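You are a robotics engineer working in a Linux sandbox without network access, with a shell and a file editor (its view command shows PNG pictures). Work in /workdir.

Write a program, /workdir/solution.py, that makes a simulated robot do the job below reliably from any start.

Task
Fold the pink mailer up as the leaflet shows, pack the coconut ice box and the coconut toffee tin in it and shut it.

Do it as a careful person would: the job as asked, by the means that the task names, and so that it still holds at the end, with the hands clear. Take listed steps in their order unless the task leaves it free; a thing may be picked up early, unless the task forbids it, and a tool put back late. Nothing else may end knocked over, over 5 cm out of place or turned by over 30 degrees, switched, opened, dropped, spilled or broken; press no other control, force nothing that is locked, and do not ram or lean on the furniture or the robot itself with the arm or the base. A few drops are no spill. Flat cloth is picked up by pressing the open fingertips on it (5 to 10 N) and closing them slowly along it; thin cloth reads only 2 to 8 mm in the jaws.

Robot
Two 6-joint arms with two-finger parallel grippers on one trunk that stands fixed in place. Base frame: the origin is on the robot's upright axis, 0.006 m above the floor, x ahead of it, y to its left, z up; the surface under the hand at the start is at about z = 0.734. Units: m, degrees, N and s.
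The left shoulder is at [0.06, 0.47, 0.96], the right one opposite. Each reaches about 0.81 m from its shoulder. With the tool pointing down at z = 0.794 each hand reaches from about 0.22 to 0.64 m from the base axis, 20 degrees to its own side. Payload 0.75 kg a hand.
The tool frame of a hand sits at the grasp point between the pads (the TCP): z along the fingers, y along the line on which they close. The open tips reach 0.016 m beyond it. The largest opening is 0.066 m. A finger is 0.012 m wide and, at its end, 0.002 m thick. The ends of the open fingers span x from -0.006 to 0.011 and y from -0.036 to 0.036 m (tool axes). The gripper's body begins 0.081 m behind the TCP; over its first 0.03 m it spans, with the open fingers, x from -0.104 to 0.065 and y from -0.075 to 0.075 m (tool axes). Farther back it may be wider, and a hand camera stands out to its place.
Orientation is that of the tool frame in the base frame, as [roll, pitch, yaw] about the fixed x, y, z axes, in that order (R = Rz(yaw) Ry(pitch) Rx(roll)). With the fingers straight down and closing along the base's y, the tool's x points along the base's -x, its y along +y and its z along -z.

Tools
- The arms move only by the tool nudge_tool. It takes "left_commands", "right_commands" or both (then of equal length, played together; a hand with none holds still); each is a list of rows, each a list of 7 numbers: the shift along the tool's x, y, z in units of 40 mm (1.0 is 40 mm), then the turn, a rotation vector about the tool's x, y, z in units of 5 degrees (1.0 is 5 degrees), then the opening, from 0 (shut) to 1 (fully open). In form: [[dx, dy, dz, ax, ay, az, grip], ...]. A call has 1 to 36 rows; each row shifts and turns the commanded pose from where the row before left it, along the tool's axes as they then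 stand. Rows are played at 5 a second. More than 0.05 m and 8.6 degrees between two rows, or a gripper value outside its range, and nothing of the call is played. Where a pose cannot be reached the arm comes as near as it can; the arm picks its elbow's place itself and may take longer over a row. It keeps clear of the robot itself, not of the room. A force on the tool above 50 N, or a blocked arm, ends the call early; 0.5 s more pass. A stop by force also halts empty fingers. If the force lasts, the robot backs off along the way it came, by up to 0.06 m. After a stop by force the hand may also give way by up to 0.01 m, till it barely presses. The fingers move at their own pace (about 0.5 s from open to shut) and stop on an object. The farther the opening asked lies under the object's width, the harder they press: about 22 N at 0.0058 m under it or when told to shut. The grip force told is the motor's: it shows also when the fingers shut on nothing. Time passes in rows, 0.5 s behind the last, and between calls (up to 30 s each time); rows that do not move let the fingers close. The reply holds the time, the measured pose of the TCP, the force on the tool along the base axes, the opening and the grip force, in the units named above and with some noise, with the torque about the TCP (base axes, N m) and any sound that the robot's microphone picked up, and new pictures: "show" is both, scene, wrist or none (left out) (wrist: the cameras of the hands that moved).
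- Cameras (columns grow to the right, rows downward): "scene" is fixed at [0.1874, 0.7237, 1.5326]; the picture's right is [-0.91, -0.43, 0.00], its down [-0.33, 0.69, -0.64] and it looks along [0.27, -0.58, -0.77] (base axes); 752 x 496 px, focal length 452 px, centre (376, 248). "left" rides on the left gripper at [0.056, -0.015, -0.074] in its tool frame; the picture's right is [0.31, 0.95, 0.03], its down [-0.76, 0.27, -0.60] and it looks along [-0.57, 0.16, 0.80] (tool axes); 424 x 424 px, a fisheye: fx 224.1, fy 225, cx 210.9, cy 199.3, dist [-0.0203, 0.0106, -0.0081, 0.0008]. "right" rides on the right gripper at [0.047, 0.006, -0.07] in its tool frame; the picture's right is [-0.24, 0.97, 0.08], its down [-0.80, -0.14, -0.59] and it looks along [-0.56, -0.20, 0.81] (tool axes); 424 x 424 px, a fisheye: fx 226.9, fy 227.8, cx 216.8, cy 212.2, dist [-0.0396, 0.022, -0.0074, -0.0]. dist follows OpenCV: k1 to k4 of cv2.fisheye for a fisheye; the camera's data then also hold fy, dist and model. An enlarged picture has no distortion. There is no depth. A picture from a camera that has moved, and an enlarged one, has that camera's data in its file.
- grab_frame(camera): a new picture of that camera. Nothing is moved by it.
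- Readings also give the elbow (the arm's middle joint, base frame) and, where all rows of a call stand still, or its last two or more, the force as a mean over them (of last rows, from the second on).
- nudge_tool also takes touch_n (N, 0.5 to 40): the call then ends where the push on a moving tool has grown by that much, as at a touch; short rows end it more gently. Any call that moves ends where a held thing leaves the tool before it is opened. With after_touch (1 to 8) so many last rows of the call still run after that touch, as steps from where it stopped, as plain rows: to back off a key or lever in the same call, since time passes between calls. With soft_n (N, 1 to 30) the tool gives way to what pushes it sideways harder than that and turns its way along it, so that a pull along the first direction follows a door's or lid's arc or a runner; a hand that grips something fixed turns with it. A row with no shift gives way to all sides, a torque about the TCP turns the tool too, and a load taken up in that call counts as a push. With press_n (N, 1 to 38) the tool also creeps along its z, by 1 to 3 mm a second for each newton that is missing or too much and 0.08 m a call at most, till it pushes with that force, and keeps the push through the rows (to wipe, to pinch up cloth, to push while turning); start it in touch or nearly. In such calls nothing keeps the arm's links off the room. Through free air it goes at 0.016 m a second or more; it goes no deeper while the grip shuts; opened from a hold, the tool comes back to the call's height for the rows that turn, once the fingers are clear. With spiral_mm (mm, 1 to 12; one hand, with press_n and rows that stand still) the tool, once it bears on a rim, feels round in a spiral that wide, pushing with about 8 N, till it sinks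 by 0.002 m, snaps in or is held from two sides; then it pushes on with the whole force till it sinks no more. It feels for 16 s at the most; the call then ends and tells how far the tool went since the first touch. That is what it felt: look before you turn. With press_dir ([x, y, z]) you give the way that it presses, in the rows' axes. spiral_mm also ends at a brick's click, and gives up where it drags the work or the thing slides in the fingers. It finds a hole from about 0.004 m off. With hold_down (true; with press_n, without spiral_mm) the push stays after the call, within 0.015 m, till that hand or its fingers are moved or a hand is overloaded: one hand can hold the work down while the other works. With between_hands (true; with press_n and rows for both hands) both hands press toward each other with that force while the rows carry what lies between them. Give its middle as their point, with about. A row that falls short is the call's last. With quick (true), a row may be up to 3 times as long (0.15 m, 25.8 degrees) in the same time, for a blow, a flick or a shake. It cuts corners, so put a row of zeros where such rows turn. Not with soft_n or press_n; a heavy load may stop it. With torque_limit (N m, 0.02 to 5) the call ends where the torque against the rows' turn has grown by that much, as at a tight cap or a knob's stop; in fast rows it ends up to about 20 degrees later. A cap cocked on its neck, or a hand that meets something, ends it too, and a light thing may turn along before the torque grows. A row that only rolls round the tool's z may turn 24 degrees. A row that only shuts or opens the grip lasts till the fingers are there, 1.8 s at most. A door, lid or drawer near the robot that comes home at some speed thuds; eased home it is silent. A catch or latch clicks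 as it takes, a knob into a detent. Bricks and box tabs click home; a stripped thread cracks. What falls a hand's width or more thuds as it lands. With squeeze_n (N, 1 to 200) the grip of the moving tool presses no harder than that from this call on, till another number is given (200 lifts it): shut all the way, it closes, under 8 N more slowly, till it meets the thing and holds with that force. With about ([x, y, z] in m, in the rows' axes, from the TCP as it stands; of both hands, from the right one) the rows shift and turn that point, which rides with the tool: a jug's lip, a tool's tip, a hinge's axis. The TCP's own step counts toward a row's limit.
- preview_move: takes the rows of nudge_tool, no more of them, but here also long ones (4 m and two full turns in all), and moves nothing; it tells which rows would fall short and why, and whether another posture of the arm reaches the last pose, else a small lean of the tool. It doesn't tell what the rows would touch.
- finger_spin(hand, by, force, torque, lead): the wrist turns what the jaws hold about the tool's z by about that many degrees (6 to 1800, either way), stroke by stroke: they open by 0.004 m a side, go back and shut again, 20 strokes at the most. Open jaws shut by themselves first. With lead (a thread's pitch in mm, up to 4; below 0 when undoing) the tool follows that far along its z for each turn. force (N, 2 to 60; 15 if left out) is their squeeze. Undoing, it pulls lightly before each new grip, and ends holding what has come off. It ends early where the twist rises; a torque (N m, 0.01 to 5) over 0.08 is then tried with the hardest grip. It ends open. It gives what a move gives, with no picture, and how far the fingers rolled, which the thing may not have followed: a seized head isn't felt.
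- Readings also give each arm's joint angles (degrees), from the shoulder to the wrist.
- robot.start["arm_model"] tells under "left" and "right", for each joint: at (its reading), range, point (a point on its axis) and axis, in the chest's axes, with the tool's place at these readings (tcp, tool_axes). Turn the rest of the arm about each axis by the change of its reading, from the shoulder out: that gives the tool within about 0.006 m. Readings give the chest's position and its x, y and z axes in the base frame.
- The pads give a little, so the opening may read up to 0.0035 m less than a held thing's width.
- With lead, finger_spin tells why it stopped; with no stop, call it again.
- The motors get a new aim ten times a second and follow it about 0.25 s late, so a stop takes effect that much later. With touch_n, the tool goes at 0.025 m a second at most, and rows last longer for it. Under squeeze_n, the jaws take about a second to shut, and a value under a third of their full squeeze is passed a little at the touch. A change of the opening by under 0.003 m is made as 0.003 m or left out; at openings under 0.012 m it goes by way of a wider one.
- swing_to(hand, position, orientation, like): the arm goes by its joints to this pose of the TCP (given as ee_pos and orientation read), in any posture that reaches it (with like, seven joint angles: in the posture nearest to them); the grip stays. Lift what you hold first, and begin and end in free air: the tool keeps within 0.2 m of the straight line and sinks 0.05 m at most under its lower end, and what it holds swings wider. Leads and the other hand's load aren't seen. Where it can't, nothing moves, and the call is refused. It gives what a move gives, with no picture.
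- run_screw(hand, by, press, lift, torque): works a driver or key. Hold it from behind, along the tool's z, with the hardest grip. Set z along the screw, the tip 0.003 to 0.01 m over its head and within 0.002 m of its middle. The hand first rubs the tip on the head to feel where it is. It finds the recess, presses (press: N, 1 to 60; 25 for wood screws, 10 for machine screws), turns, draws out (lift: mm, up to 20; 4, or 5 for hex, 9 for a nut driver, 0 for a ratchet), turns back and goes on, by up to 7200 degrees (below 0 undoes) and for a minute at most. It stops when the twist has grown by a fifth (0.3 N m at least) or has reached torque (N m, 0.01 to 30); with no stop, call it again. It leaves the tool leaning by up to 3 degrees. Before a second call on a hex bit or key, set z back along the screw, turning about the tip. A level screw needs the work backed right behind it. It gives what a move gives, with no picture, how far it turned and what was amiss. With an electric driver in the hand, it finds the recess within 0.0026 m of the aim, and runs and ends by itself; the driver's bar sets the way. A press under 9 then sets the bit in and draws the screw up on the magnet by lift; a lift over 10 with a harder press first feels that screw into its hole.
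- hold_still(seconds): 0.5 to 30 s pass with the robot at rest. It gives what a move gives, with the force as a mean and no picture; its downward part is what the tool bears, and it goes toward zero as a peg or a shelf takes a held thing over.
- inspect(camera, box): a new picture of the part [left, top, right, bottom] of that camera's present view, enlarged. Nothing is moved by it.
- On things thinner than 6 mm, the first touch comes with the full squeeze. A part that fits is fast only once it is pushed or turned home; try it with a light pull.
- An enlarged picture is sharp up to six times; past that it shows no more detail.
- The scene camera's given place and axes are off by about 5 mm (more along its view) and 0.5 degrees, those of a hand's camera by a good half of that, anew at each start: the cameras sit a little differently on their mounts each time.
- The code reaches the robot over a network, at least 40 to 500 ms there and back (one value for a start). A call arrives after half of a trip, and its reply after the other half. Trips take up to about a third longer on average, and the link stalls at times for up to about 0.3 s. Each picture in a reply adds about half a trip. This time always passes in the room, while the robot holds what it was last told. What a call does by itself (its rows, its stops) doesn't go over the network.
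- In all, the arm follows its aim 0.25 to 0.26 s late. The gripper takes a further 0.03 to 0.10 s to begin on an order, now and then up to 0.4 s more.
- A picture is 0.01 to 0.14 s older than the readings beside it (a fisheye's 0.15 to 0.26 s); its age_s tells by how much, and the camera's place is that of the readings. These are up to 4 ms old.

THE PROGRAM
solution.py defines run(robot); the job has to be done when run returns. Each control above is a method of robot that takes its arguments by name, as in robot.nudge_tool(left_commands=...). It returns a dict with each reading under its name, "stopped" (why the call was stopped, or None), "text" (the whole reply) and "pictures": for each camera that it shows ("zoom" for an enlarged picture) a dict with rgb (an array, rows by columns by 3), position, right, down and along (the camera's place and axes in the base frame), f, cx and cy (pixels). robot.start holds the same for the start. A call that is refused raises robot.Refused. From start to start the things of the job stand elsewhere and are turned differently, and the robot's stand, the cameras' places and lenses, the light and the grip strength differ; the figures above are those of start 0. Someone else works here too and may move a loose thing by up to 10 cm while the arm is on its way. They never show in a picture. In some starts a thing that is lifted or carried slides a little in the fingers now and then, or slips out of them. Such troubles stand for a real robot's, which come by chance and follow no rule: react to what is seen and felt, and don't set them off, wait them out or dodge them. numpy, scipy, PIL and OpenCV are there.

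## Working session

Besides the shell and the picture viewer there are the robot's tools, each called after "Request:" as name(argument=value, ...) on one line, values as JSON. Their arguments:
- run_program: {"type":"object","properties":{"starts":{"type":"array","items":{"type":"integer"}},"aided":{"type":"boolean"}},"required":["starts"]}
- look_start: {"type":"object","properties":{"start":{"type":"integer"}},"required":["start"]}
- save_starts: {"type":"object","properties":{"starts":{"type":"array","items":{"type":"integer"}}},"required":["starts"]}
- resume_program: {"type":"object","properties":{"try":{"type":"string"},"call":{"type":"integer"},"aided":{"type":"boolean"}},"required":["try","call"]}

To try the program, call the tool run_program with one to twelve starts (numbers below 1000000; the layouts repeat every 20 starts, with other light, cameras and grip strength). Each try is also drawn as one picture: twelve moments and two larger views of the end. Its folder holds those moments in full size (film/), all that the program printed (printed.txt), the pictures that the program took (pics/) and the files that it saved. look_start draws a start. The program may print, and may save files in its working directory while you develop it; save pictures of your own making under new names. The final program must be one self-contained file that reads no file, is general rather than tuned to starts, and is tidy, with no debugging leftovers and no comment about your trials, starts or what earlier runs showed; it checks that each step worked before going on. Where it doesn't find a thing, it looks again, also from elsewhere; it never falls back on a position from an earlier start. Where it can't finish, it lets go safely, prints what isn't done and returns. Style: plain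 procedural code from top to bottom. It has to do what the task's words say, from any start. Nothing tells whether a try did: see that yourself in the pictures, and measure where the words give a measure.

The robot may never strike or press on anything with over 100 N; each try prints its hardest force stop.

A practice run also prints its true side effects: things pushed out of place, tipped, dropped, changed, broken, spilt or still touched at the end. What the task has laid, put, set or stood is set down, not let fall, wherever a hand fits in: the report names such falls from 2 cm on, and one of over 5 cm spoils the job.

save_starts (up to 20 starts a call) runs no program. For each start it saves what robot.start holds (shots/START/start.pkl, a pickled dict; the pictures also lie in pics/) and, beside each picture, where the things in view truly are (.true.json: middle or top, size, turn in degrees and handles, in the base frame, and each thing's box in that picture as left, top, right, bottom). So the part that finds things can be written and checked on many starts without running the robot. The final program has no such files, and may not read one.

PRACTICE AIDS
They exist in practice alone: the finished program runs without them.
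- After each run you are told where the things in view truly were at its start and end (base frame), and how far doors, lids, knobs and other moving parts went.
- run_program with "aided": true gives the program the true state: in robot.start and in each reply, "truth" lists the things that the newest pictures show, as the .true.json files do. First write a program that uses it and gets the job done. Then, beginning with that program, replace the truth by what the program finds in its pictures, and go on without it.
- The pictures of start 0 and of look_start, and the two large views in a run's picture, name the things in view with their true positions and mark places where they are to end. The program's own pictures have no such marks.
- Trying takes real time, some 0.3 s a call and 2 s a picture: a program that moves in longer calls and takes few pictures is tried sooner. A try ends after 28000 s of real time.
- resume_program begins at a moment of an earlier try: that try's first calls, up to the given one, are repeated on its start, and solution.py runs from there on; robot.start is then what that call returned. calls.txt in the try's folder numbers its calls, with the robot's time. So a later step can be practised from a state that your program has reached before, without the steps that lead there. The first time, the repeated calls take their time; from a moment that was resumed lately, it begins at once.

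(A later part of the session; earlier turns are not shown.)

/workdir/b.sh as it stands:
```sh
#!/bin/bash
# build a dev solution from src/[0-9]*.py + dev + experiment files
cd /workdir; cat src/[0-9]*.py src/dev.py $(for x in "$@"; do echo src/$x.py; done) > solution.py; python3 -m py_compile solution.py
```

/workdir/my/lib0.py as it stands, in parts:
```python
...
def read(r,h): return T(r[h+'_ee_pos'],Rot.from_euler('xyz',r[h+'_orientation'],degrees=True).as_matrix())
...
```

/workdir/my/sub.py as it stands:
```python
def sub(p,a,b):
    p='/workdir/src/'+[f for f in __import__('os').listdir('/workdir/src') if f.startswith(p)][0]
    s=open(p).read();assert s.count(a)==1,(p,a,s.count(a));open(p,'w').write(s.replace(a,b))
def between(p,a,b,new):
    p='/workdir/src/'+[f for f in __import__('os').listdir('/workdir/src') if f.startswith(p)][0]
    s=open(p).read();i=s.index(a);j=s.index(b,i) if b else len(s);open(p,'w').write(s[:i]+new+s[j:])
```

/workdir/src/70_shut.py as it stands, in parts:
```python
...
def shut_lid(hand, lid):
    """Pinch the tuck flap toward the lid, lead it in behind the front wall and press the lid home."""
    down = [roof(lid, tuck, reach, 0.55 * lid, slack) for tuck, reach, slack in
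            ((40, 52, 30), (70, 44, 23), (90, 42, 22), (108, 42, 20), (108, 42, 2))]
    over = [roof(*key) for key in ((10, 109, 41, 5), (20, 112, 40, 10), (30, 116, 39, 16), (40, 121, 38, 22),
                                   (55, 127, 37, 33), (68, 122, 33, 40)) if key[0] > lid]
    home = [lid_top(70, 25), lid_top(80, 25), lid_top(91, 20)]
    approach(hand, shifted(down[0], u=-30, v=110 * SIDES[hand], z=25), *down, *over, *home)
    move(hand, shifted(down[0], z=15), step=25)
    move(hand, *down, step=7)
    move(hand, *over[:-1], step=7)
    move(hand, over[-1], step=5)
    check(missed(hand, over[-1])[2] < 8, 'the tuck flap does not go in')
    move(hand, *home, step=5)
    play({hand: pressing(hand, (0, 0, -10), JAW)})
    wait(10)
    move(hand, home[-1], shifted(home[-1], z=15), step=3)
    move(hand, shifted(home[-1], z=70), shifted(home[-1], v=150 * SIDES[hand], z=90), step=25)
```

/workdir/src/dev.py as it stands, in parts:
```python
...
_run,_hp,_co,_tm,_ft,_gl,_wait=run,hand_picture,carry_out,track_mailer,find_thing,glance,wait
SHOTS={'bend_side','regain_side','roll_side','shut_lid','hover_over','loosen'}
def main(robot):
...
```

Request:
resume_program(try="048_start36", call=491, aided=true)

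```text
start 36: the program ran to its end; ended at 1067 s after 39 calls; force stops 0; side effects: none; picture: runs/050_start36/film.png
truly, at the start (base frame, m): pink mailer middle [0.362, 0.114, 0.744], turned -97.0 degrees; coconut ice box middle [0.368, -0.241, 0.757], turned -92.0 degrees; pink mailer inside top [0.366, 0.114, 0.746], turned -97.0 degrees; coconut toffee tin middle [0.271, -0.255, 0.756], turned -99.0 degrees; black sweets tray middle [0.328, -0.245, 0.749], turned -70.0 degrees; pink mailer right inner wall middle [0.341, -0.069, 0.744], turned to 0.0 degrees (shut 90.0, open 0.0); pink mailer front wall middle [0.275, 0.124, 0.744], turned to 0.0 degrees (shut 90.0, open 0.0); pink mailer right front ear middle [0.264, 0.02, 0.744], turned to -0.0 degrees (shut 90.0, open 0.0); pink mailer right wall top middle [0.345, -0.035, 0.744], turned to 0.0 degrees (shut 90.0, open 0.0); pink mailer right outer wall middle [0.349, 0.0, 0.744], turned to -0.0 degrees (shut 90.0, open 0.0); pink mailer right back ear middle [0.436, 0.0, 0.744], turned to 0.0 degrees (shut 90.0, open 0.0); pink mailer left front ear middle [0.289, 0.229, 0.744], turned to -0.0 degrees (shut 90.0, open 0.0); pink mailer back wall middle [0.45, 0.104, 0.744], turned to -0.0 degrees (shut 90.0, open 0.0); pink mailer left outer wall middle [0.376, 0.228, 0.744], turned to -0.0 degrees (shut 90.0, open 0.0); pink mailer right lid wing middle [0.525, -0.001, 0.744], turned to 0.0 degrees (shut 90.0, open 0.0); pink mailer left wall top middle [0.38, 0.263, 0.744], turned to 0.0 degrees (shut 90.0, open 0.0)
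truly, at the end (base frame, m): pink mailer left wall top middle [0.385, 0.164, 0.807], turned to 92.2 degrees (shut 90.0, open 0.0); pink mailer right wall top middle [0.397, 0.004, 0.807], turned to 90.8 degrees (shut 90.0, open 0.0); pink mailer left lid wing middle [0.387, 0.156, 0.782], turned to 90.6 degrees (shut 90.0, open 0.0); pink mailer left outer wall middle [0.385, 0.168, 0.776], turned to 89.6 degrees (shut 90.0, open 0.0); pink mailer left inner wall middle [0.385, 0.16, 0.776], turned to 87.1 degrees (shut 90.0, open 0.0); pink mailer right lid wing middle [0.397, 0.012, 0.782], turned to 89.4 degrees (shut 90.0, open 0.0); pink mailer right outer wall middle [0.397, 0.001, 0.776], turned to 89.6 degrees (shut 90.0, open 0.0); pink mailer right inner wall middle [0.397, 0.008, 0.776], turned to 88.6 degrees (shut 90.0, open 0.0); pink mailer lid middle [0.391, 0.084, 0.805], turned to 91.3 degrees (shut 90.0, open 0.0); pink mailer front wall middle [0.334, 0.08, 0.775], turned to 89.3 degrees (shut 90.0, open 0.0); pink mailer tuck flap middle [0.337, 0.08, 0.775], turned to 88.2 degrees (shut 90.0, open 0.0); pink mailer back wall middle [0.447, 0.088, 0.776], turned to 91.1 degrees (shut 90.0, open 0.0); black sweets tray middle [0.328, -0.245, 0.749], turned -70.0 degrees; mailer leaflet middle [0.783, 0.009, 0.875], turned -94.0 degrees
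truly, parts that move: pink mailer right inner wall turns from 90 (shut) to 0 (open) degrees: 0 at the start, 0 to 88.6 on the way, 88.6 at the end; pink mailer front wall turns from 90 (shut) to 0 (open) degrees: 0 at the start, 0 to 90.1 on the way, 89.3 at the end; pink mailer right front ear turns from 90 (shut) to 0 (open) degrees: -0 at the start, -0 to 89.5 on the way, 89.5 at the end; pink mailer right wall top turns from 90 (shut) to 0 (open) degrees: 0 at the start, 0 to 90.8 on the way, 90.8 at the end; pink mailer right outer wall turns from 90 (shut) to 0 (open) degrees: -0 at the start, -0 to 89.6 on the way, 89.6 at the end; pink mailer right back ear turns from 90 (shut) to 0 (open) degrees: 0 at the start, 0 to 0 on the way, 0 at the end; pink mailer left front ear turns from 90 (shut) to 0 (open) degrees: -0 at the start, -0 to 89.5 on the way, 89.5 at the end; pink mailer back wall turns from 90 (shut) to 0 (open) degrees: -0 at the start, -0 to 91.1 on the way, 91.1 at the end
```

```bash
cd /workdir && ./T 36 0 560 050 | grep -v pin_box | head -30; for d in runs/04[678]_*; do echo -n "${d: -2}:"; grep -m1 -A1 -E "shut_lid l \[ *-2[78]" $d/log.txt | grep -oE "err \[[^]]*\]|lid=[0-9]+|tuck=[0-9]+" | tr '\n' ' ' | tr -s ' '; echo -n '| '; done
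```

```text
STEP 20 at 491 shut the lid
492 release_front_wall r [-56 -143 123] e[1 1 1] F[5 4 -2] w66.0
  T495 @393,81,4 front=90 back=90 tuck=58 LO=90 LT=92 LI=87 LW=91 RO=90 RT=91 RI=89 RW=90
504 shut_lid l [56 0 230] e[-2 0 0] F[-7 8 -3] w63.2
506 shut_lid l [38 0 163] e[-1 -1 0] F[7 -8 2] w44.4
  T507  tuck=106
! 508 ['stopped in row 16 (left hand): the held thing left the tool; the commanded pose is now the measured one']
509 shut_lid l [-19 0 100] e[-2 -3 4] F[-2 -1 6] w33.6
  T510 @395,81,3 lid=54 tuck=120
511 shut_lid l [-28 0 84] e[0 -3 5] F[0 -1 3] w34.0
  T512 @397,81,3 lid=64 tuck=117
513 shut_lid l [-57 0 54] e[0 -1 2] F[-2 6 3] w66.0
  T514 @392,82,4 lid=89 tuck=91 RFE=90
515 shut_lid l [-60 6 44] e[3 -4 7] F[0 -2 7] w66.0
  T516 @391,84,4 tuck=88
519 shut_lid l [-57 0 68] e[1 1 -1] F[-1 0 -5] w66.0
521 shut_lid l [-57 150 144] e[0 -1 0] F[3 -5 -1] w66.0
528 go_and_open r [-50 -135 165] e[-1 1 0] F[3 4 -2] w66.0
20:err [-4.1 -3.3 4.1] lid=60 tuck=109 | 22:| 24:err [-4.8 -3.6 4.4] lid=58 tuck=106 | 31:err [-2. -3. 3.7] lid=57 tuck=110 | 25:err [-1.9 -2.8 3.3] lid=57 tuck=114 | 27:err [-3. -3.4 4.3] lid=58 tuck=109 | 28:err [-3.3 -3. 4.1] lid=56 tuck=111 | 29:err [-3.8 -3.3 3.3] lid=57 tuck=111 | 30:err [-2.8 -3.7 2.6] lid=56 tuck=114 | 32:err [-2.4 -2.7 4.2] lid=56 tuck=114 | 33:err [-1.4 -1.2 1.9] lid=58 tuck=109 | 35:err [-2.3 -4.5 2.7] lid=58 tuck=114 | 36:err [-3.3 -3.6 3.5] lid=61 tuck=102 | 37:err [-3.6 -2.8 4.2] lid=59 tuck=103 | 38:err [-4.1 -4.8 5.3] lid=60 tuck=102 | 39:err [-1.6 -1.4 1.1] lid=59 tuck=108 | 
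```

```bash
cd /workdir && python3 - <<'E'
exec(open('/workdir/my/sub.py').read())
sub('70',"(68, 122, 33, 40)","(71, 121, 32, 41)")
E
./b.sh; n=$(grep -m1 "^STEP 10" runs/047_start30/log.txt | awk '{print $4}'); ./T 30 $n $((n+100)) 047 | grep -E "roll_side|T[0-9]+.*[RL][TI]=|click" | cut -c1-70 | tr '\n' ';' | sed 's/roll_side //g'
```

```text
  T284 @387,78,7 RO=90 RT=71 RI=13;285 r [-2 -71 16] e[0 2 5] F[-3 -7 2] w37.9;  T286  RT=99 RI=56;287 r [0 -82 21] e[1 3 4] F[-1 2 -1] w12.2;  T288  RFE=90 RBE=90 RT=70 RI=110;289 r [0 -80 22] e[-1 1 -1] F[4 8 0] w8.2;291 r [0 -88 15] e[1 2 9] F[-9 -18 8] w18.5;293 r [0 -80 22] e[-1 0 -3] F[4 8 0] w8.2;295 r [0 -88 15] e[1 2 9] F[-9 -21 9] w18.0;  T296 @388,74,6 tilt2 RT=73 RI=107;297 r [0 -80 22] e[0 0 -2] F[4 9 -1] w8.2;299 r [0 -88 15] e[1 2 9] F[-10 -19 8] w18.0;  T300 @388,74,5 tilt2 RT=76;301 r [0 -80 22] e[-1 0 -4] F[5 8 1] w8.2;303 r [0 -88 15] e[1 1 8] F[-11 -21 8] w18.2;  T304  LO=3 RI=103;305 r [-25 -74 101] e[0 0 0] F[0 1 -3] w35.3;! 313 ['heard: click, click'];  T318 @387,75,5 RT=90 RI=90;  T335 @389,73,5 LO=90 LT=76 LI=12;336 l [-2 71 16] e[0 -2 2] F[-2 4 4] w37.9;  T337  LBE=90 LT=98 LI=59;338 l [0 82 18] e[0 -4 4] F[-3 -1 2] w14.4;  T339 @391,73,5 tilt1 LT=69 LI=111;340 l [0 80 22] e[-1 0 -1] F[2 -6 0] w8.4;  T341 @387,76,6 tilt1 LT=72 LI=108;342 l [0 88 15] e[0 -2 6] F[-8 15 12] w19.0;346 l [0 80 22] e[1 0 1] F[2 -2 0] w8.4;  T347  LT=78 LI=102;! 348 ['heard: click, click'];348 l [0 88 15] e[0 -3 8] F[-7 15 12] w17.8;350 l [-25 74 98] e[-1 0 0] F[0 1 -3] w34.8;  T363  LT=87 LI=92;
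```

Request:
run_program(starts=[40,41,42,43,44,46], aided=true)

```text
start 40: the program ran to its end; ended at 973 s after 552 calls; force stops 0; side effects: none; picture: runs/051_start40/film.png
truly, at the start (base frame, m): pink mailer middle [0.351, 0.272, 0.735], turned -67.0 degrees; coconut ice box middle [0.534, -0.185, 0.747], turned -163.0 degrees; pink mailer inside top [0.355, 0.274, 0.736], turned -67.0 degrees; coconut toffee tin middle [0.523, -0.086, 0.748], turned -93.0 degrees; pink mailer right inner wall middle [0.423, 0.103, 0.735], turned to 0.0 degrees (shut 90.0, open 0.0); pink mailer right wall top middle [0.41, 0.135, 0.735], turned to 0.0 degrees (shut 90.0, open 0.0); pink mailer right front ear middle [0.312, 0.142, 0.735], turned to -0.0 degrees (shut 90.0, open 0.0); pink mailer back wall middle [0.432, 0.307, 0.735], turned to -0.0 degrees (shut 90.0, open 0.0); black sweets tray middle [0.527, -0.142, 0.74], turned 179.0 degrees; pink mailer left back ear middle [0.389, 0.403, 0.735], turned to 0.0 degrees (shut 90.0, open 0.0); pink mailer left outer wall middle [0.306, 0.378, 0.735], turned to -0.0 degrees (shut 90.0, open 0.0); pink mailer right outer wall middle [0.396, 0.167, 0.735], turned to -0.0 degrees (shut 90.0, open 0.0); pink mailer front wall middle [0.27, 0.238, 0.735], turned to 0.0 degrees (shut 90.0, open 0.0); pink mailer right back ear middle [0.472, 0.21, 0.735], turned to 0.0 degrees (shut 90.0, open 0.0); pink mailer lid middle [0.511, 0.341, 0.735], turned to -0.0 degrees (shut 90.0, open 0.0); pink mailer left wall top middle [0.292, 0.41, 0.735], turned to 0.0 degrees (shut 90.0, open 0.0)
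truly, at the end (base frame, m): pink mailer middle [0.388, 0.089, 0.735], turned -86.0 degrees; pink mailer left wall top middle [0.382, 0.169, 0.798], turned to 90.1 degrees (shut 90.0, open 0.0); pink mailer left outer wall middle [0.382, 0.173, 0.767], turned to 89.6 degrees (shut 90.0, open 0.0); pink mailer left lid wing middle [0.384, 0.161, 0.772], turned to 91.0 degrees (shut 90.0, open 0.0)
truly, parts that move: pink mailer right inner wall turns from 90 (shut) to 0 (open) degrees: 0 at the start, -0.1 to 112.1 on the way, 87.7 at the end; pink mailer right wall top turns from 90 (shut) to 0 (open) degrees: 0 at the start, -0.1 to 99 on the way, 91.6 at the end; pink mailer right front ear turns from 90 (shut) to 0 (open) degrees: -0 at the start, -19.2 to 160.5 on the way, 89.5 at the end; pink mailer back wall turns from 90 (shut) to 0 (open) degrees: -0 at the start, -0.2 to 144.1 on the way, 91 at the end; pink mailer left back ear turns from 90 (shut) to 0 (open) degrees: 0 at the start, -34.5 to 159.4 on the way, 89.5 at the end; pink mailer left outer wall turns from 90 (shut) to 0 (open) degrees: -0 at the start, -0.2 to 90.4 on the way, 89.6 at the end; pink mailer right outer wall turns from 90 (shut) to 0 (open) degrees: -0 at the start, -1.3 to 90.4 on the way, 89.6 at the end; pink mailer front wall turns from 90 (shut) to 0 (open) degrees: 0 at the start, 0 to 145 on the way, 89.4 at the end
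The mailer is folded, packed and shut.

start 41: the program ran to its end; ended at 1001 s after 589 calls; force stops 0; side effects: none; picture: runs/051_start41/film.png
truly, at the start (base frame, m): pink mailer middle [0.305, 0.019, 0.741], turned -109.0 degrees; coconut ice box middle [0.367, -0.392, 0.753], turned -161.0 degrees; pink mailer inside top [0.309, 0.018, 0.743], turned -109.0 degrees; coconut toffee tin middle [0.418, -0.315, 0.753], turned 25.0 degrees; pink mailer back wall middle [0.389, -0.009, 0.741], turned to -0.0 degrees (shut 90.0, open 0.0); black sweets tray middle [0.379, -0.362, 0.746], turned 149.0 degrees; pink mailer left back ear middle [0.421, 0.091, 0.741], turned to 0.0 degrees (shut 90.0, open 0.0); pink mailer left outer wall middle [0.342, 0.128, 0.741], turned to -0.0 degrees (shut 90.0, open 0.0); pink mailer lid middle [0.47, -0.037, 0.741], turned to -0.0 degrees (shut 90.0, open 0.0); pink mailer right back ear middle [0.353, -0.108, 0.741], turned to 0.0 degrees (shut 90.0, open 0.0); pink mailer front wall middle [0.222, 0.047, 0.741], turned to 0.0 degrees (shut 90.0, open 0.0); pink mailer left wall top middle [0.353, 0.161, 0.741], turned to 0.0 degrees (shut 90.0, open 0.0); pink mailer right outer wall middle [0.268, -0.09, 0.741], turned to -0.0 degrees (shut 90.0, open 0.0); pink mailer left lid wing middle [0.501, 0.053, 0.741], turned to 0.0 degrees (shut 90.0, open 0.0); pink mailer left front ear middle [0.257, 0.146, 0.741], turned to -0.0 degrees (shut 90.0, open 0.0); pink mailer right lid wing middle [0.44, -0.127, 0.741], turned to 0.0 degrees (shut 90.0, open 0.0)
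truly, at the end (base frame, m): pink mailer middle [0.401, 0.084, 0.741], turned -85.0 degrees; black sweets tray middle [0.379, -0.362, 0.746], turned 149.0 degrees; pink mailer left wall top middle [0.394, 0.163, 0.804], turned to 92.2 degrees (shut 90.0, open 0.0); pink mailer left outer wall middle [0.393, 0.167, 0.773], turned to 89.6 degrees (shut 90.0, open 0.0); pink mailer left lid wing middle [0.396, 0.156, 0.779], turned to 89.0 degrees (shut 90.0, open 0.0); pink mailer left inner wall middle [0.394, 0.16, 0.773], turned to 87.1 degrees (shut 90.0, open 0.0)
truly, parts that move: pink mailer back wall turns from 90 (shut) to 0 (open) degrees: -0 at the start, -0.9 to 149 on the way, 90.9 at the end; pink mailer left back ear turns from 90 (shut) to 0 (open) degrees: 0 at the start, -38.3 to 159.2 on the way, 89.5 at the end; pink mailer left outer wall turns from 90 (shut) to 0 (open) degrees: -0 at the start, -0 to 90.4 on the way, 89.6 at the end; pink mailer lid turns from 90 (shut) to 0 (open) degrees: -0 at the start, -1.8 to 91.5 on the way, 91.5 at the end; pink mailer right back ear turns from 90 (shut) to 0 (open) degrees: 0 at the start, -31.3 to 160 on the way, 89.5 at the end; pink mailer front wall turns from 90 (shut) to 0 (open) degrees: 0 at the start, 0 to 149.1 on the way, 89.5 at the end; pink mailer left wall top turns from 90 (shut) to 0 (open) degrees: 0 at the start, -0.1 to 98.4 on the way, 92.2 at the end; pink mailer right outer wall turns from 90 (shut) to 0 (open) degrees: -0 at the start, -7.2 to 90.4 on the way, 89.6 at the end
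Trouble at "fold the left back ear in": the left back ear sprang back.
The mailer is folded, packed and shut.

start 42: the program ran to its end; ended at 1221 s after 662 calls; force stops 0; side effects: none; picture: runs/051_start42/film.png
truly, at the start (base frame, m): pink mailer middle [0.4, 0.257, 0.747], turned -47.0 degrees; coconut ice box middle [0.564, 0.02, 0.759], turned 59.0 degrees; pink mailer inside top [0.403, 0.259, 0.748], turned -47.0 degrees; coconut toffee tin middle [0.608, -0.065, 0.76], turned -32.0 degrees; pink mailer left outer wall middle [0.322, 0.341, 0.747], turned to -0.0 degrees (shut 90.0, open 0.0); pink mailer left wall top middle [0.298, 0.366, 0.747], turned to 0.0 degrees (shut 90.0, open 0.0); pink mailer left front ear middle [0.265, 0.274, 0.747], turned to -0.0 degrees (shut 90.0, open 0.0); pink mailer left inner wall middle [0.275, 0.391, 0.747], turned to 0.0 degrees (shut 90.0, open 0.0); pink mailer left back ear middle [0.392, 0.393, 0.747], turned to 0.0 degrees (shut 90.0, open 0.0); pink mailer front wall middle [0.336, 0.197, 0.747], turned to 0.0 degrees (shut 90.0, open 0.0); pink mailer back wall middle [0.465, 0.317, 0.747], turned to -0.0 degrees (shut 90.0, open 0.0); pink mailer left lid wing middle [0.463, 0.446, 0.747], turned to 0.0 degrees (shut 90.0, open 0.0); pink mailer lid middle [0.528, 0.376, 0.747], turned to -0.0 degrees (shut 90.0, open 0.0); pink mailer right outer wall middle [0.479, 0.173, 0.747], turned to -0.0 degrees (shut 90.0, open 0.0); pink mailer right front ear middle [0.409, 0.121, 0.747], turned to -0.0 degrees (shut 90.0, open 0.0); pink mailer right back ear middle [0.535, 0.239, 0.747], turned to 0.0 degrees (shut 90.0, open 0.0)
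truly, at the end (base frame, m): pink mailer middle [0.392, 0.087, 0.747], turned -87.0 degrees; pink mailer inside top [0.396, 0.087, 0.748], turned -87.0 degrees; pink mailer left wall top middle [0.388, 0.167, 0.81], turned to 91.0 degrees (shut 90.0, open 0.0); pink mailer left outer wall middle [0.387, 0.17, 0.779], turned to 89.6 degrees (shut 90.0, open 0.0); pink mailer left lid wing middle [0.389, 0.159, 0.784], turned to 89.3 degrees (shut 90.0, open 0.0); pink mailer left front ear middle [0.356, 0.165, 0.777], turned to 89.5 degrees (shut 90.0, open 0.0); pink mailer left inner wall middle [0.388, 0.163, 0.779], turned to 88.4 degrees (shut 90.0, open 0.0)
truly, parts that move: pink mailer left outer wall turns from 90 (shut) to 0 (open) degrees: -0 at the start, -0 to 90.4 on the way, 89.6 at the end; pink mailer left wall top turns from 90 (shut) to 0 (open) degrees: 0 at the start, -0.1 to 99.3 on the way, 91 at the end; pink mailer left front ear turns from 90 (shut) to 0 (open) degrees: -0 at the start, -38.4 to 162.2 on the way, 89.5 at the end; pink mailer left inner wall turns from 90 (shut) to 0 (open) degrees: 0 at the start, -0.1 to 113.6 on the way, 88.4 at the end; pink mailer left back ear turns from 90 (shut) to 0 (open) degrees: 0 at the start, -35.5 to 159.2 on the way, 89.5 at the end; pink mailer front wall turns from 90 (shut) to 0 (open) degrees: 0 at the start, 0 to 147.4 on the way, 89.4 at the end; pink mailer back wall turns from 90 (shut) to 0 (open) degrees: -0 at the start, -0.2 to 146.1 on the way, 91 at the end; pink mailer left lid wing turns from 90 (shut) to 0 (open) degrees: 0 at the start, 0 to 154 on the way, 89.3 at the end
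Trouble at "fold the left back ear in": the left back ear sprang back.
Trouble at "fold the left back ear in": the left back ear sprang back.
Trouble at "pack the coconut toffee tin": the toffee tin is not in the jaws.
The mailer is folded, packed and shut.

start 43: the program ran to its end; ended at 1097 s after 604 calls; force stops 0; side effects: none; picture: runs/051_start43/film.png
truly, at the start (base frame, m): pink mailer middle [0.318, 0.143, 0.738], turned -70.0 degrees; coconut ice box middle [0.49, -0.18, 0.751], turned 14.0 degrees; pink mailer inside top [0.321, 0.144, 0.739], turned -70.0 degrees; coconut toffee tin middle [0.458, -0.097, 0.75], turned 123.0 degrees; pink mailer back wall middle [0.401, 0.173, 0.738], turned to -0.0 degrees (shut 90.0, open 0.0); pink mailer left back ear middle [0.364, 0.271, 0.738], turned to 0.0 degrees (shut 90.0, open 0.0); pink mailer lid middle [0.482, 0.202, 0.738], turned to -0.0 degrees (shut 90.0, open 0.0); pink mailer left lid wing middle [0.45, 0.291, 0.738], turned to 0.0 degrees (shut 90.0, open 0.0); pink mailer right inner wall middle [0.38, -0.031, 0.738], turned to 0.0 degrees (shut 90.0, open 0.0); pink mailer left outer wall middle [0.279, 0.251, 0.738], turned to -0.0 degrees (shut 90.0, open 0.0); black sweets tray middle [0.465, -0.15, 0.742], turned -166.0 degrees; pink mailer right wall top middle [0.368, 0.002, 0.738], turned to 0.0 degrees (shut 90.0, open 0.0); pink mailer left wall top middle [0.267, 0.284, 0.738], turned to 0.0 degrees (shut 90.0, open 0.0); pink mailer right back ear middle [0.435, 0.073, 0.738], turned to 0.0 degrees (shut 90.0, open 0.0); pink mailer right front ear middle [0.272, 0.015, 0.738], turned to -0.0 degrees (shut 90.0, open 0.0); pink mailer right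 lid wing middle [0.514, 0.112, 0.738], turned to 0.0 degrees (shut 90.0, open 0.0)
truly, at the end (base frame, m): pink mailer middle [0.396, 0.086, 0.738], turned -85.0 degrees; pink mailer inside top [0.4, 0.086, 0.739], turned -85.0 degrees; pink mailer left wall top middle [0.389, 0.165, 0.801], turned to 90.2 degrees (shut 90.0, open 0.0); pink mailer left outer wall middle [0.389, 0.169, 0.77], turned to 89.6 degrees (shut 90.0, open 0.0); pink mailer left lid wing middle [0.391, 0.156, 0.776], turned to 92.8 degrees (shut 90.0, open 0.0); pink mailer left inner wall middle [0.389, 0.162, 0.77], turned to 89.1 degrees (shut 90.0, open 0.0); mailer leaflet middle [0.702, 0.32, 0.869], turned -85.0 degrees
truly, parts that move: pink mailer back wall turns from 90 (shut) to 0 (open) degrees: -0 at the start, -0.2 to 145 on the way, 91 at the end; pink mailer left back ear turns from 90 (shut) to 0 (open) degrees: 0 at the start, -35.3 to 157.1 on the way, 89.5 at the end; pink mailer lid turns from 90 (shut) to 0 (open) degrees: -0 at the start, -1.5 to 91.4 on the way, 90.8 at the end; pink mailer left lid wing turns from 90 (shut) to 0 (open) degrees: 0 at the start, 0 to 157.9 on the way, 92.8 at the end; pink mailer right inner wall turns from 90 (shut) to 0 (open) degrees: 0 at the start, -0.1 to 111 on the way, 88.4 at the end; pink mailer left outer wall turns from 90 (shut) to 0 (open) degrees: -0 at the start, -0 to 90.4 on the way, 89.6 at the end; pink mailer right wall top turns from 90 (shut) to 0 (open) degrees: 0 at the start, 0 to 99 on the way, 91 at the end; pink mailer left wall top turns from 90 (shut) to 0 (open) degrees: 0 at the start, 0 to 99.1 on the way, 90.2 at the end
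Trouble at "fold the right back ear in": the right back ear sprang back.
The mailer is folded, packed and shut.

start 44: the program ran to its end; ended at 1475 s after 701 calls; force stops 0; side effects: none; picture: runs/051_start44/film.png
truly, at the start (base frame, m): pink mailer middle [0.318, 0.199, 0.74], turned -71.0 degrees; coconut ice box middle [0.446, -0.172, 0.752], turned -95.0 degrees; pink mailer inside top [0.322, 0.2, 0.741], turned -71.0 degrees; coconut toffee tin middle [0.357, -0.174, 0.751], turned -47.0 degrees; pink mailer back wall middle [0.401, 0.227, 0.74], turned to -0.0 degrees (shut 90.0, open 0.0); pink mailer right back ear middle [0.433, 0.127, 0.74], turned to 0.0 degrees (shut 90.0, open 0.0); pink mailer right outer wall middle [0.355, 0.09, 0.74], turned to -0.0 degrees (shut 90.0, open 0.0); pink mailer left back ear middle [0.367, 0.326, 0.74], turned to 0.0 degrees (shut 90.0, open 0.0); pink mailer front wall middle [0.235, 0.171, 0.74], turned to 0.0 degrees (shut 90.0, open 0.0); pink mailer lid middle [0.483, 0.255, 0.74], turned to -0.0 degrees (shut 90.0, open 0.0); pink mailer left outer wall middle [0.281, 0.308, 0.74], turned to -0.0 degrees (shut 90.0, open 0.0); pink mailer right wall top middle [0.366, 0.057, 0.74], turned to 0.0 degrees (shut 90.0, open 0.0); pink mailer right lid wing middle [0.514, 0.164, 0.74], turned to 0.0 degrees (shut 90.0, open 0.0); pink mailer right front ear middle [0.269, 0.072, 0.74], turned to -0.0 degrees (shut 90.0, open 0.0); pink mailer left wall top middle [0.27, 0.341, 0.74], turned to 0.0 degrees (shut 90.0, open 0.0); pink mailer left lid wing middle [0.453, 0.345, 0.74], turned to 0.0 degrees (shut 90.0, open 0.0)
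truly, at the end (base frame, m): pink mailer middle [0.392, 0.086, 0.74], turned -85.0 degrees; pink mailer left wall top middle [0.386, 0.166, 0.803], turned to 88.1 degrees (shut 90.0, open 0.0); pink mailer left outer wall middle [0.386, 0.169, 0.772], turned to 89.6 degrees (shut 90.0, open 0.0); pink mailer left lid wing middle [0.388, 0.157, 0.778], turned to 92.3 degrees (shut 90.0, open 0.0); pink mailer left inner wall middle [0.386, 0.162, 0.772], turned to 91.2 degrees (shut 90.0, open 0.0); black sweets tray middle [0.401, -0.175, 0.744], turned -74.0 degrees; mailer leaflet middle [0.707, 0.32, 0.871], turned -79.0 degrees
truly, parts that move: pink mailer back wall turns from 90 (shut) to 0 (open) degrees: -0 at the start, -0.2 to 146.2 on the way, 91 at the end; pink mailer right back ear turns from 90 (shut) to 0 (open) degrees: 0 at the start, -23.4 to 155.6 on the way, 89.5 at the end; pink mailer right outer wall turns from 90 (shut) to 0 (open) degrees: -0 at the start, -2.5 to 90.6 on the way, 89.6 at the end; pink mailer left back ear turns from 90 (shut) to 0 (open) degrees: 0 at the start, -36.1 to 155.1 on the way, 89.5 at the end; pink mailer front wall turns from 90 (shut) to 0 (open) degrees: 0 at the start, 0 to 146.5 on the way, 89.4 at the end; pink mailer lid turns from 90 (shut) to 0 (open) degrees: -0 at the start, -1.2 to 91.5 on the way, 91.4 at the end; pink mailer left outer wall turns from 90 (shut) to 0 (open) degrees: -0 at the start, -0 to 90.4 on the way, 89.6 at the end; pink mailer right wall top turns from 90 (shut) to 0 (open) degrees: 0 at the start, -0.1 to 90.9 on the way, 90.6 at the end
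Trouble at "shut the lid": the lid is ajar.
Trouble at "shut the lid": the lid is ajar.
Trouble at "shut the lid": the lid is ajar.
Trouble at "shut the lid": the lid is ajar.
Not done: shut the lid.

start 46: the program ran to its end; ended at 1028 s after 575 calls; force stops 0; side effects: none; picture: runs/051_start46/film.png
truly, at the start (base frame, m): pink mailer middle [0.385, 0.248, 0.748], turned -92.0 degrees; coconut ice box middle [0.538, -0.087, 0.761], turned -14.0 degrees; pink mailer inside top [0.389, 0.248, 0.75], turned -92.0 degrees; coconut toffee tin middle [0.46, -0.033, 0.76], turned 105.0 degrees; pink mailer right inner wall middle [0.377, 0.064, 0.748], turned to 0.0 degrees (shut 90.0, open 0.0); pink mailer front wall middle [0.297, 0.252, 0.748], turned to 0.0 degrees (shut 90.0, open 0.0); pink mailer right wall top middle [0.379, 0.099, 0.748], turned to 0.0 degrees (shut 90.0, open 0.0); pink mailer right front ear middle [0.294, 0.147, 0.748], turned to -0.0 degrees (shut 90.0, open 0.0); pink mailer right outer wall middle [0.38, 0.133, 0.748], turned to -0.0 degrees (shut 90.0, open 0.0); black sweets tray middle [0.507, -0.068, 0.753], turned -133.0 degrees; pink mailer left front ear middle [0.302, 0.357, 0.748], turned to -0.0 degrees (shut 90.0, open 0.0); pink mailer back wall middle [0.473, 0.245, 0.748], turned to -0.0 degrees (shut 90.0, open 0.0); pink mailer left outer wall middle [0.389, 0.363, 0.748], turned to -0.0 degrees (shut 90.0, open 0.0); pink mailer right back ear middle [0.467, 0.14, 0.748], turned to 0.0 degrees (shut 90.0, open 0.0); pink mailer left wall top middle [0.391, 0.398, 0.748], turned to 0.0 degrees (shut 90.0, open 0.0); pink mailer left back ear middle [0.476, 0.35, 0.748], turned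 to 0.0 degrees (shut 90.0, open 0.0)
truly, at the end (base frame, m): coconut ice box middle [0.396, 0.15, 0.759], turned 10.0 degrees; pink mailer left wall top middle [0.386, 0.195, 0.811], turned to 89.4 degrees (shut 90.0, open 0.0); pink mailer left lid wing middle [0.385, 0.187, 0.793], turned to 90.9 degrees (shut 90.0, open 0.0); pink mailer left outer wall middle [0.386, 0.199, 0.78], turned to 89.6 degrees (shut 90.0, open 0.0); pink mailer left front ear middle [0.355, 0.192, 0.779], turned to 89.5 degrees (shut 90.0, open 0.0); pink mailer left inner wall middle [0.386, 0.192, 0.78], turned to 89.9 degrees (shut 90.0, open 0.0); pink mailer lid middle [0.394, 0.116, 0.816], turned to 84.5 degrees (shut 90.0, open 0.0); pink mailer tuck flap middle [0.34, 0.11, 0.792], turned to 94.7 degrees (shut 90.0, open 0.0)
truly, parts that move: pink mailer right inner wall turns from 90 (shut) to 0 (open) degrees: 0 at the start, 0 to 114.7 on the way, 88.9 at the end; pink mailer front wall turns from 90 (shut) to 0 (open) degrees: 0 at the start, 0 to 146.5 on the way, 89.5 at the end; pink mailer right wall top turns from 90 (shut) to 0 (open) degrees: 0 at the start, -0.1 to 98.7 on the way, 90.4 at the end; pink mailer right front ear turns from 90 (shut) to 0 (open) degrees: -0 at the start, -22.9 to 160 on the way, 89.5 at the end; pink mailer right outer wall turns from 90 (shut) to 0 (open) degrees: -0 at the start, -0.1 to 90.5 on the way, 89.6 at the end; pink mailer left front ear turns from 90 (shut) to 0 (open) degrees: -0 at the start, -37 to 172 on the way, 89.5 at the end; pink mailer back wall turns from 90 (shut) to 0 (open) degrees: -0 at the start, -0.2 to 146.2 on the way, 91 at the end; pink mailer left outer wall turns from 90 (shut) to 0 (open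) degrees: -0 at the start, -0 to 90.4 on the way, 89.6 at the end
The mailer is folded, packed and shut.
```

```bash
cd /workdir && ./S 051
```

```text
== 051_start40 ['0.77'] {'lift_ear': 3} roll 10 looks 48 0 ice 3.4 30.8 4 tin 1.2 -34.  
== 051_start41 ['0.65'] {'fold_ear': 5} roll 10 looks 52 0 ice 5.1 28.1 4 tin 0.3 -33.2  
   TROUBLE 218 RuntimeError('the left back ear sprang back') ['turn_in_ear', 'check']
== 051_start42 ['0.79'] {'fold_ear': 6, 'fold_wing': 3, 'grip_sweet': 3} roll 10 looks 57 0 ice -1.1 31.4 10 tin 0.5 -28.9  RW=101
   TROUBLE 211 RuntimeError('the left back ear sprang back') ['turn_in_ear', 'check']
   TROUBLE 253 RuntimeError('the left back ear sprang back') ['turn_in_ear', 'check']
   TROUBLE 489 RuntimeError('the toffee tin is not in the jaws') ['pack', 'move_sweet', 'grip_sweet', 'check']
== 051_start43 ['0.77'] {'shift_blank': 4, 'lift_ear': 3, 'fold_ear': 5} roll 10 looks 52 0 ice 6.1 31.6 3 tin -0.4 -34.5  
   TROUBLE 278 RuntimeError('the right back ear sprang back') ['turn_in_ear', 'check']
== 051_start44 ['0.58'] {'shut_lid': 4} roll 12 looks 57 4 ice 6.1 31.7 3 tin 2.7 -32.4  
   TROUBLE 548 RuntimeError('the lid is ajar') ['shut_mailer', 'check']
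   TROUBLE 593 RuntimeError('the lid is ajar') ['shut_mailer', 'check']
   TROUBLE 638 RuntimeError('the lid is ajar') ['shut_mailer', 'check']
   TROUBLE 686 RuntimeError('the lid is ajar') ['shut_mailer', 'check']
== 051_start46 ['0.91'] {'lift_ear': 4, 'fold_wing': 3} roll 10 looks 50 0 ice 6.4 31.7 6 tin 2.9 -34.8  RW=102 lid=84 tuck=95
```

```bash
cd /workdir; wc -l src/*.py; ./S 051
```

```text
   85 src/10_geometry.py
  183 src/20_arms.py
   72 src/30_mailer.py
  227 src/40_vision.py
  161 src/50_moves.py
  139 src/55_look.py
  267 src/60_fold.py
  109 src/65_pack.py
   81 src/70_shut.py
  268 src/80_job.py
   97 src/dev.py
    1 src/x1.py
 1690 total
== 051_start40 ['0.77'] {'lift_ear': 3} roll 10 looks 48 0 ice 3.4 30.8 4 tin 1.2 -34.  
== 051_start41 ['0.65'] {'fold_ear': 5} roll 10 looks 52 0 ice 5.1 28.1 4 tin 0.3 -33.2  
   TROUBLE 218 RuntimeError('the left back ear sprang back') ['turn_in_ear', 'check']
== 051_start42 ['0.79'] {'fold_ear': 6, 'fold_wing': 3, 'grip_sweet': 3} roll 10 looks 57 0 ice -1.1 31.4 10 tin 0.5 -28.9  RW=101
   TROUBLE 211 RuntimeError('the left back ear sprang back') ['turn_in_ear', 'check']
   TROUBLE 253 RuntimeError('the left back ear sprang back') ['turn_in_ear', 'check']
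   TROUBLE 489 RuntimeError('the toffee tin is not in the jaws') ['pack', 'move_sweet', 'grip_sweet', 'check']
== 051_start43 ['0.77'] {'shift_blank': 4, 'lift_ear': 3, 'fold_ear': 5} roll 10 looks 52 0 ice 6.1 31.6 3 tin -0.4 -34.5  
   TROUBLE 278 RuntimeError('the right back ear sprang back') ['turn_in_ear', 'check']
== 051_start44 ['0.58'] {'shut_lid': 4} roll 12 looks 57 4 ice 6.1 31.7 3 tin 2.7 -32.4  
   TROUBLE 548 RuntimeError('the lid is ajar') ['shut_mailer', 'check']
   TROUBLE 593 RuntimeError('the lid is ajar') ['shut_mailer', 'check']
   TROUBLE 638 RuntimeError('the lid is ajar') ['shut_mailer', 'check']
   TROUBLE 686 RuntimeError('the lid is ajar') ['shut_mailer', 'check']
== 051_start46 ['0.91'] {'lift_ear': 4, 'fold_wing': 3} roll 10 looks 50 0 ice 6.4 31.7 6 tin 2.9 -34.8  RW=102 lid=84 tuck=95
```

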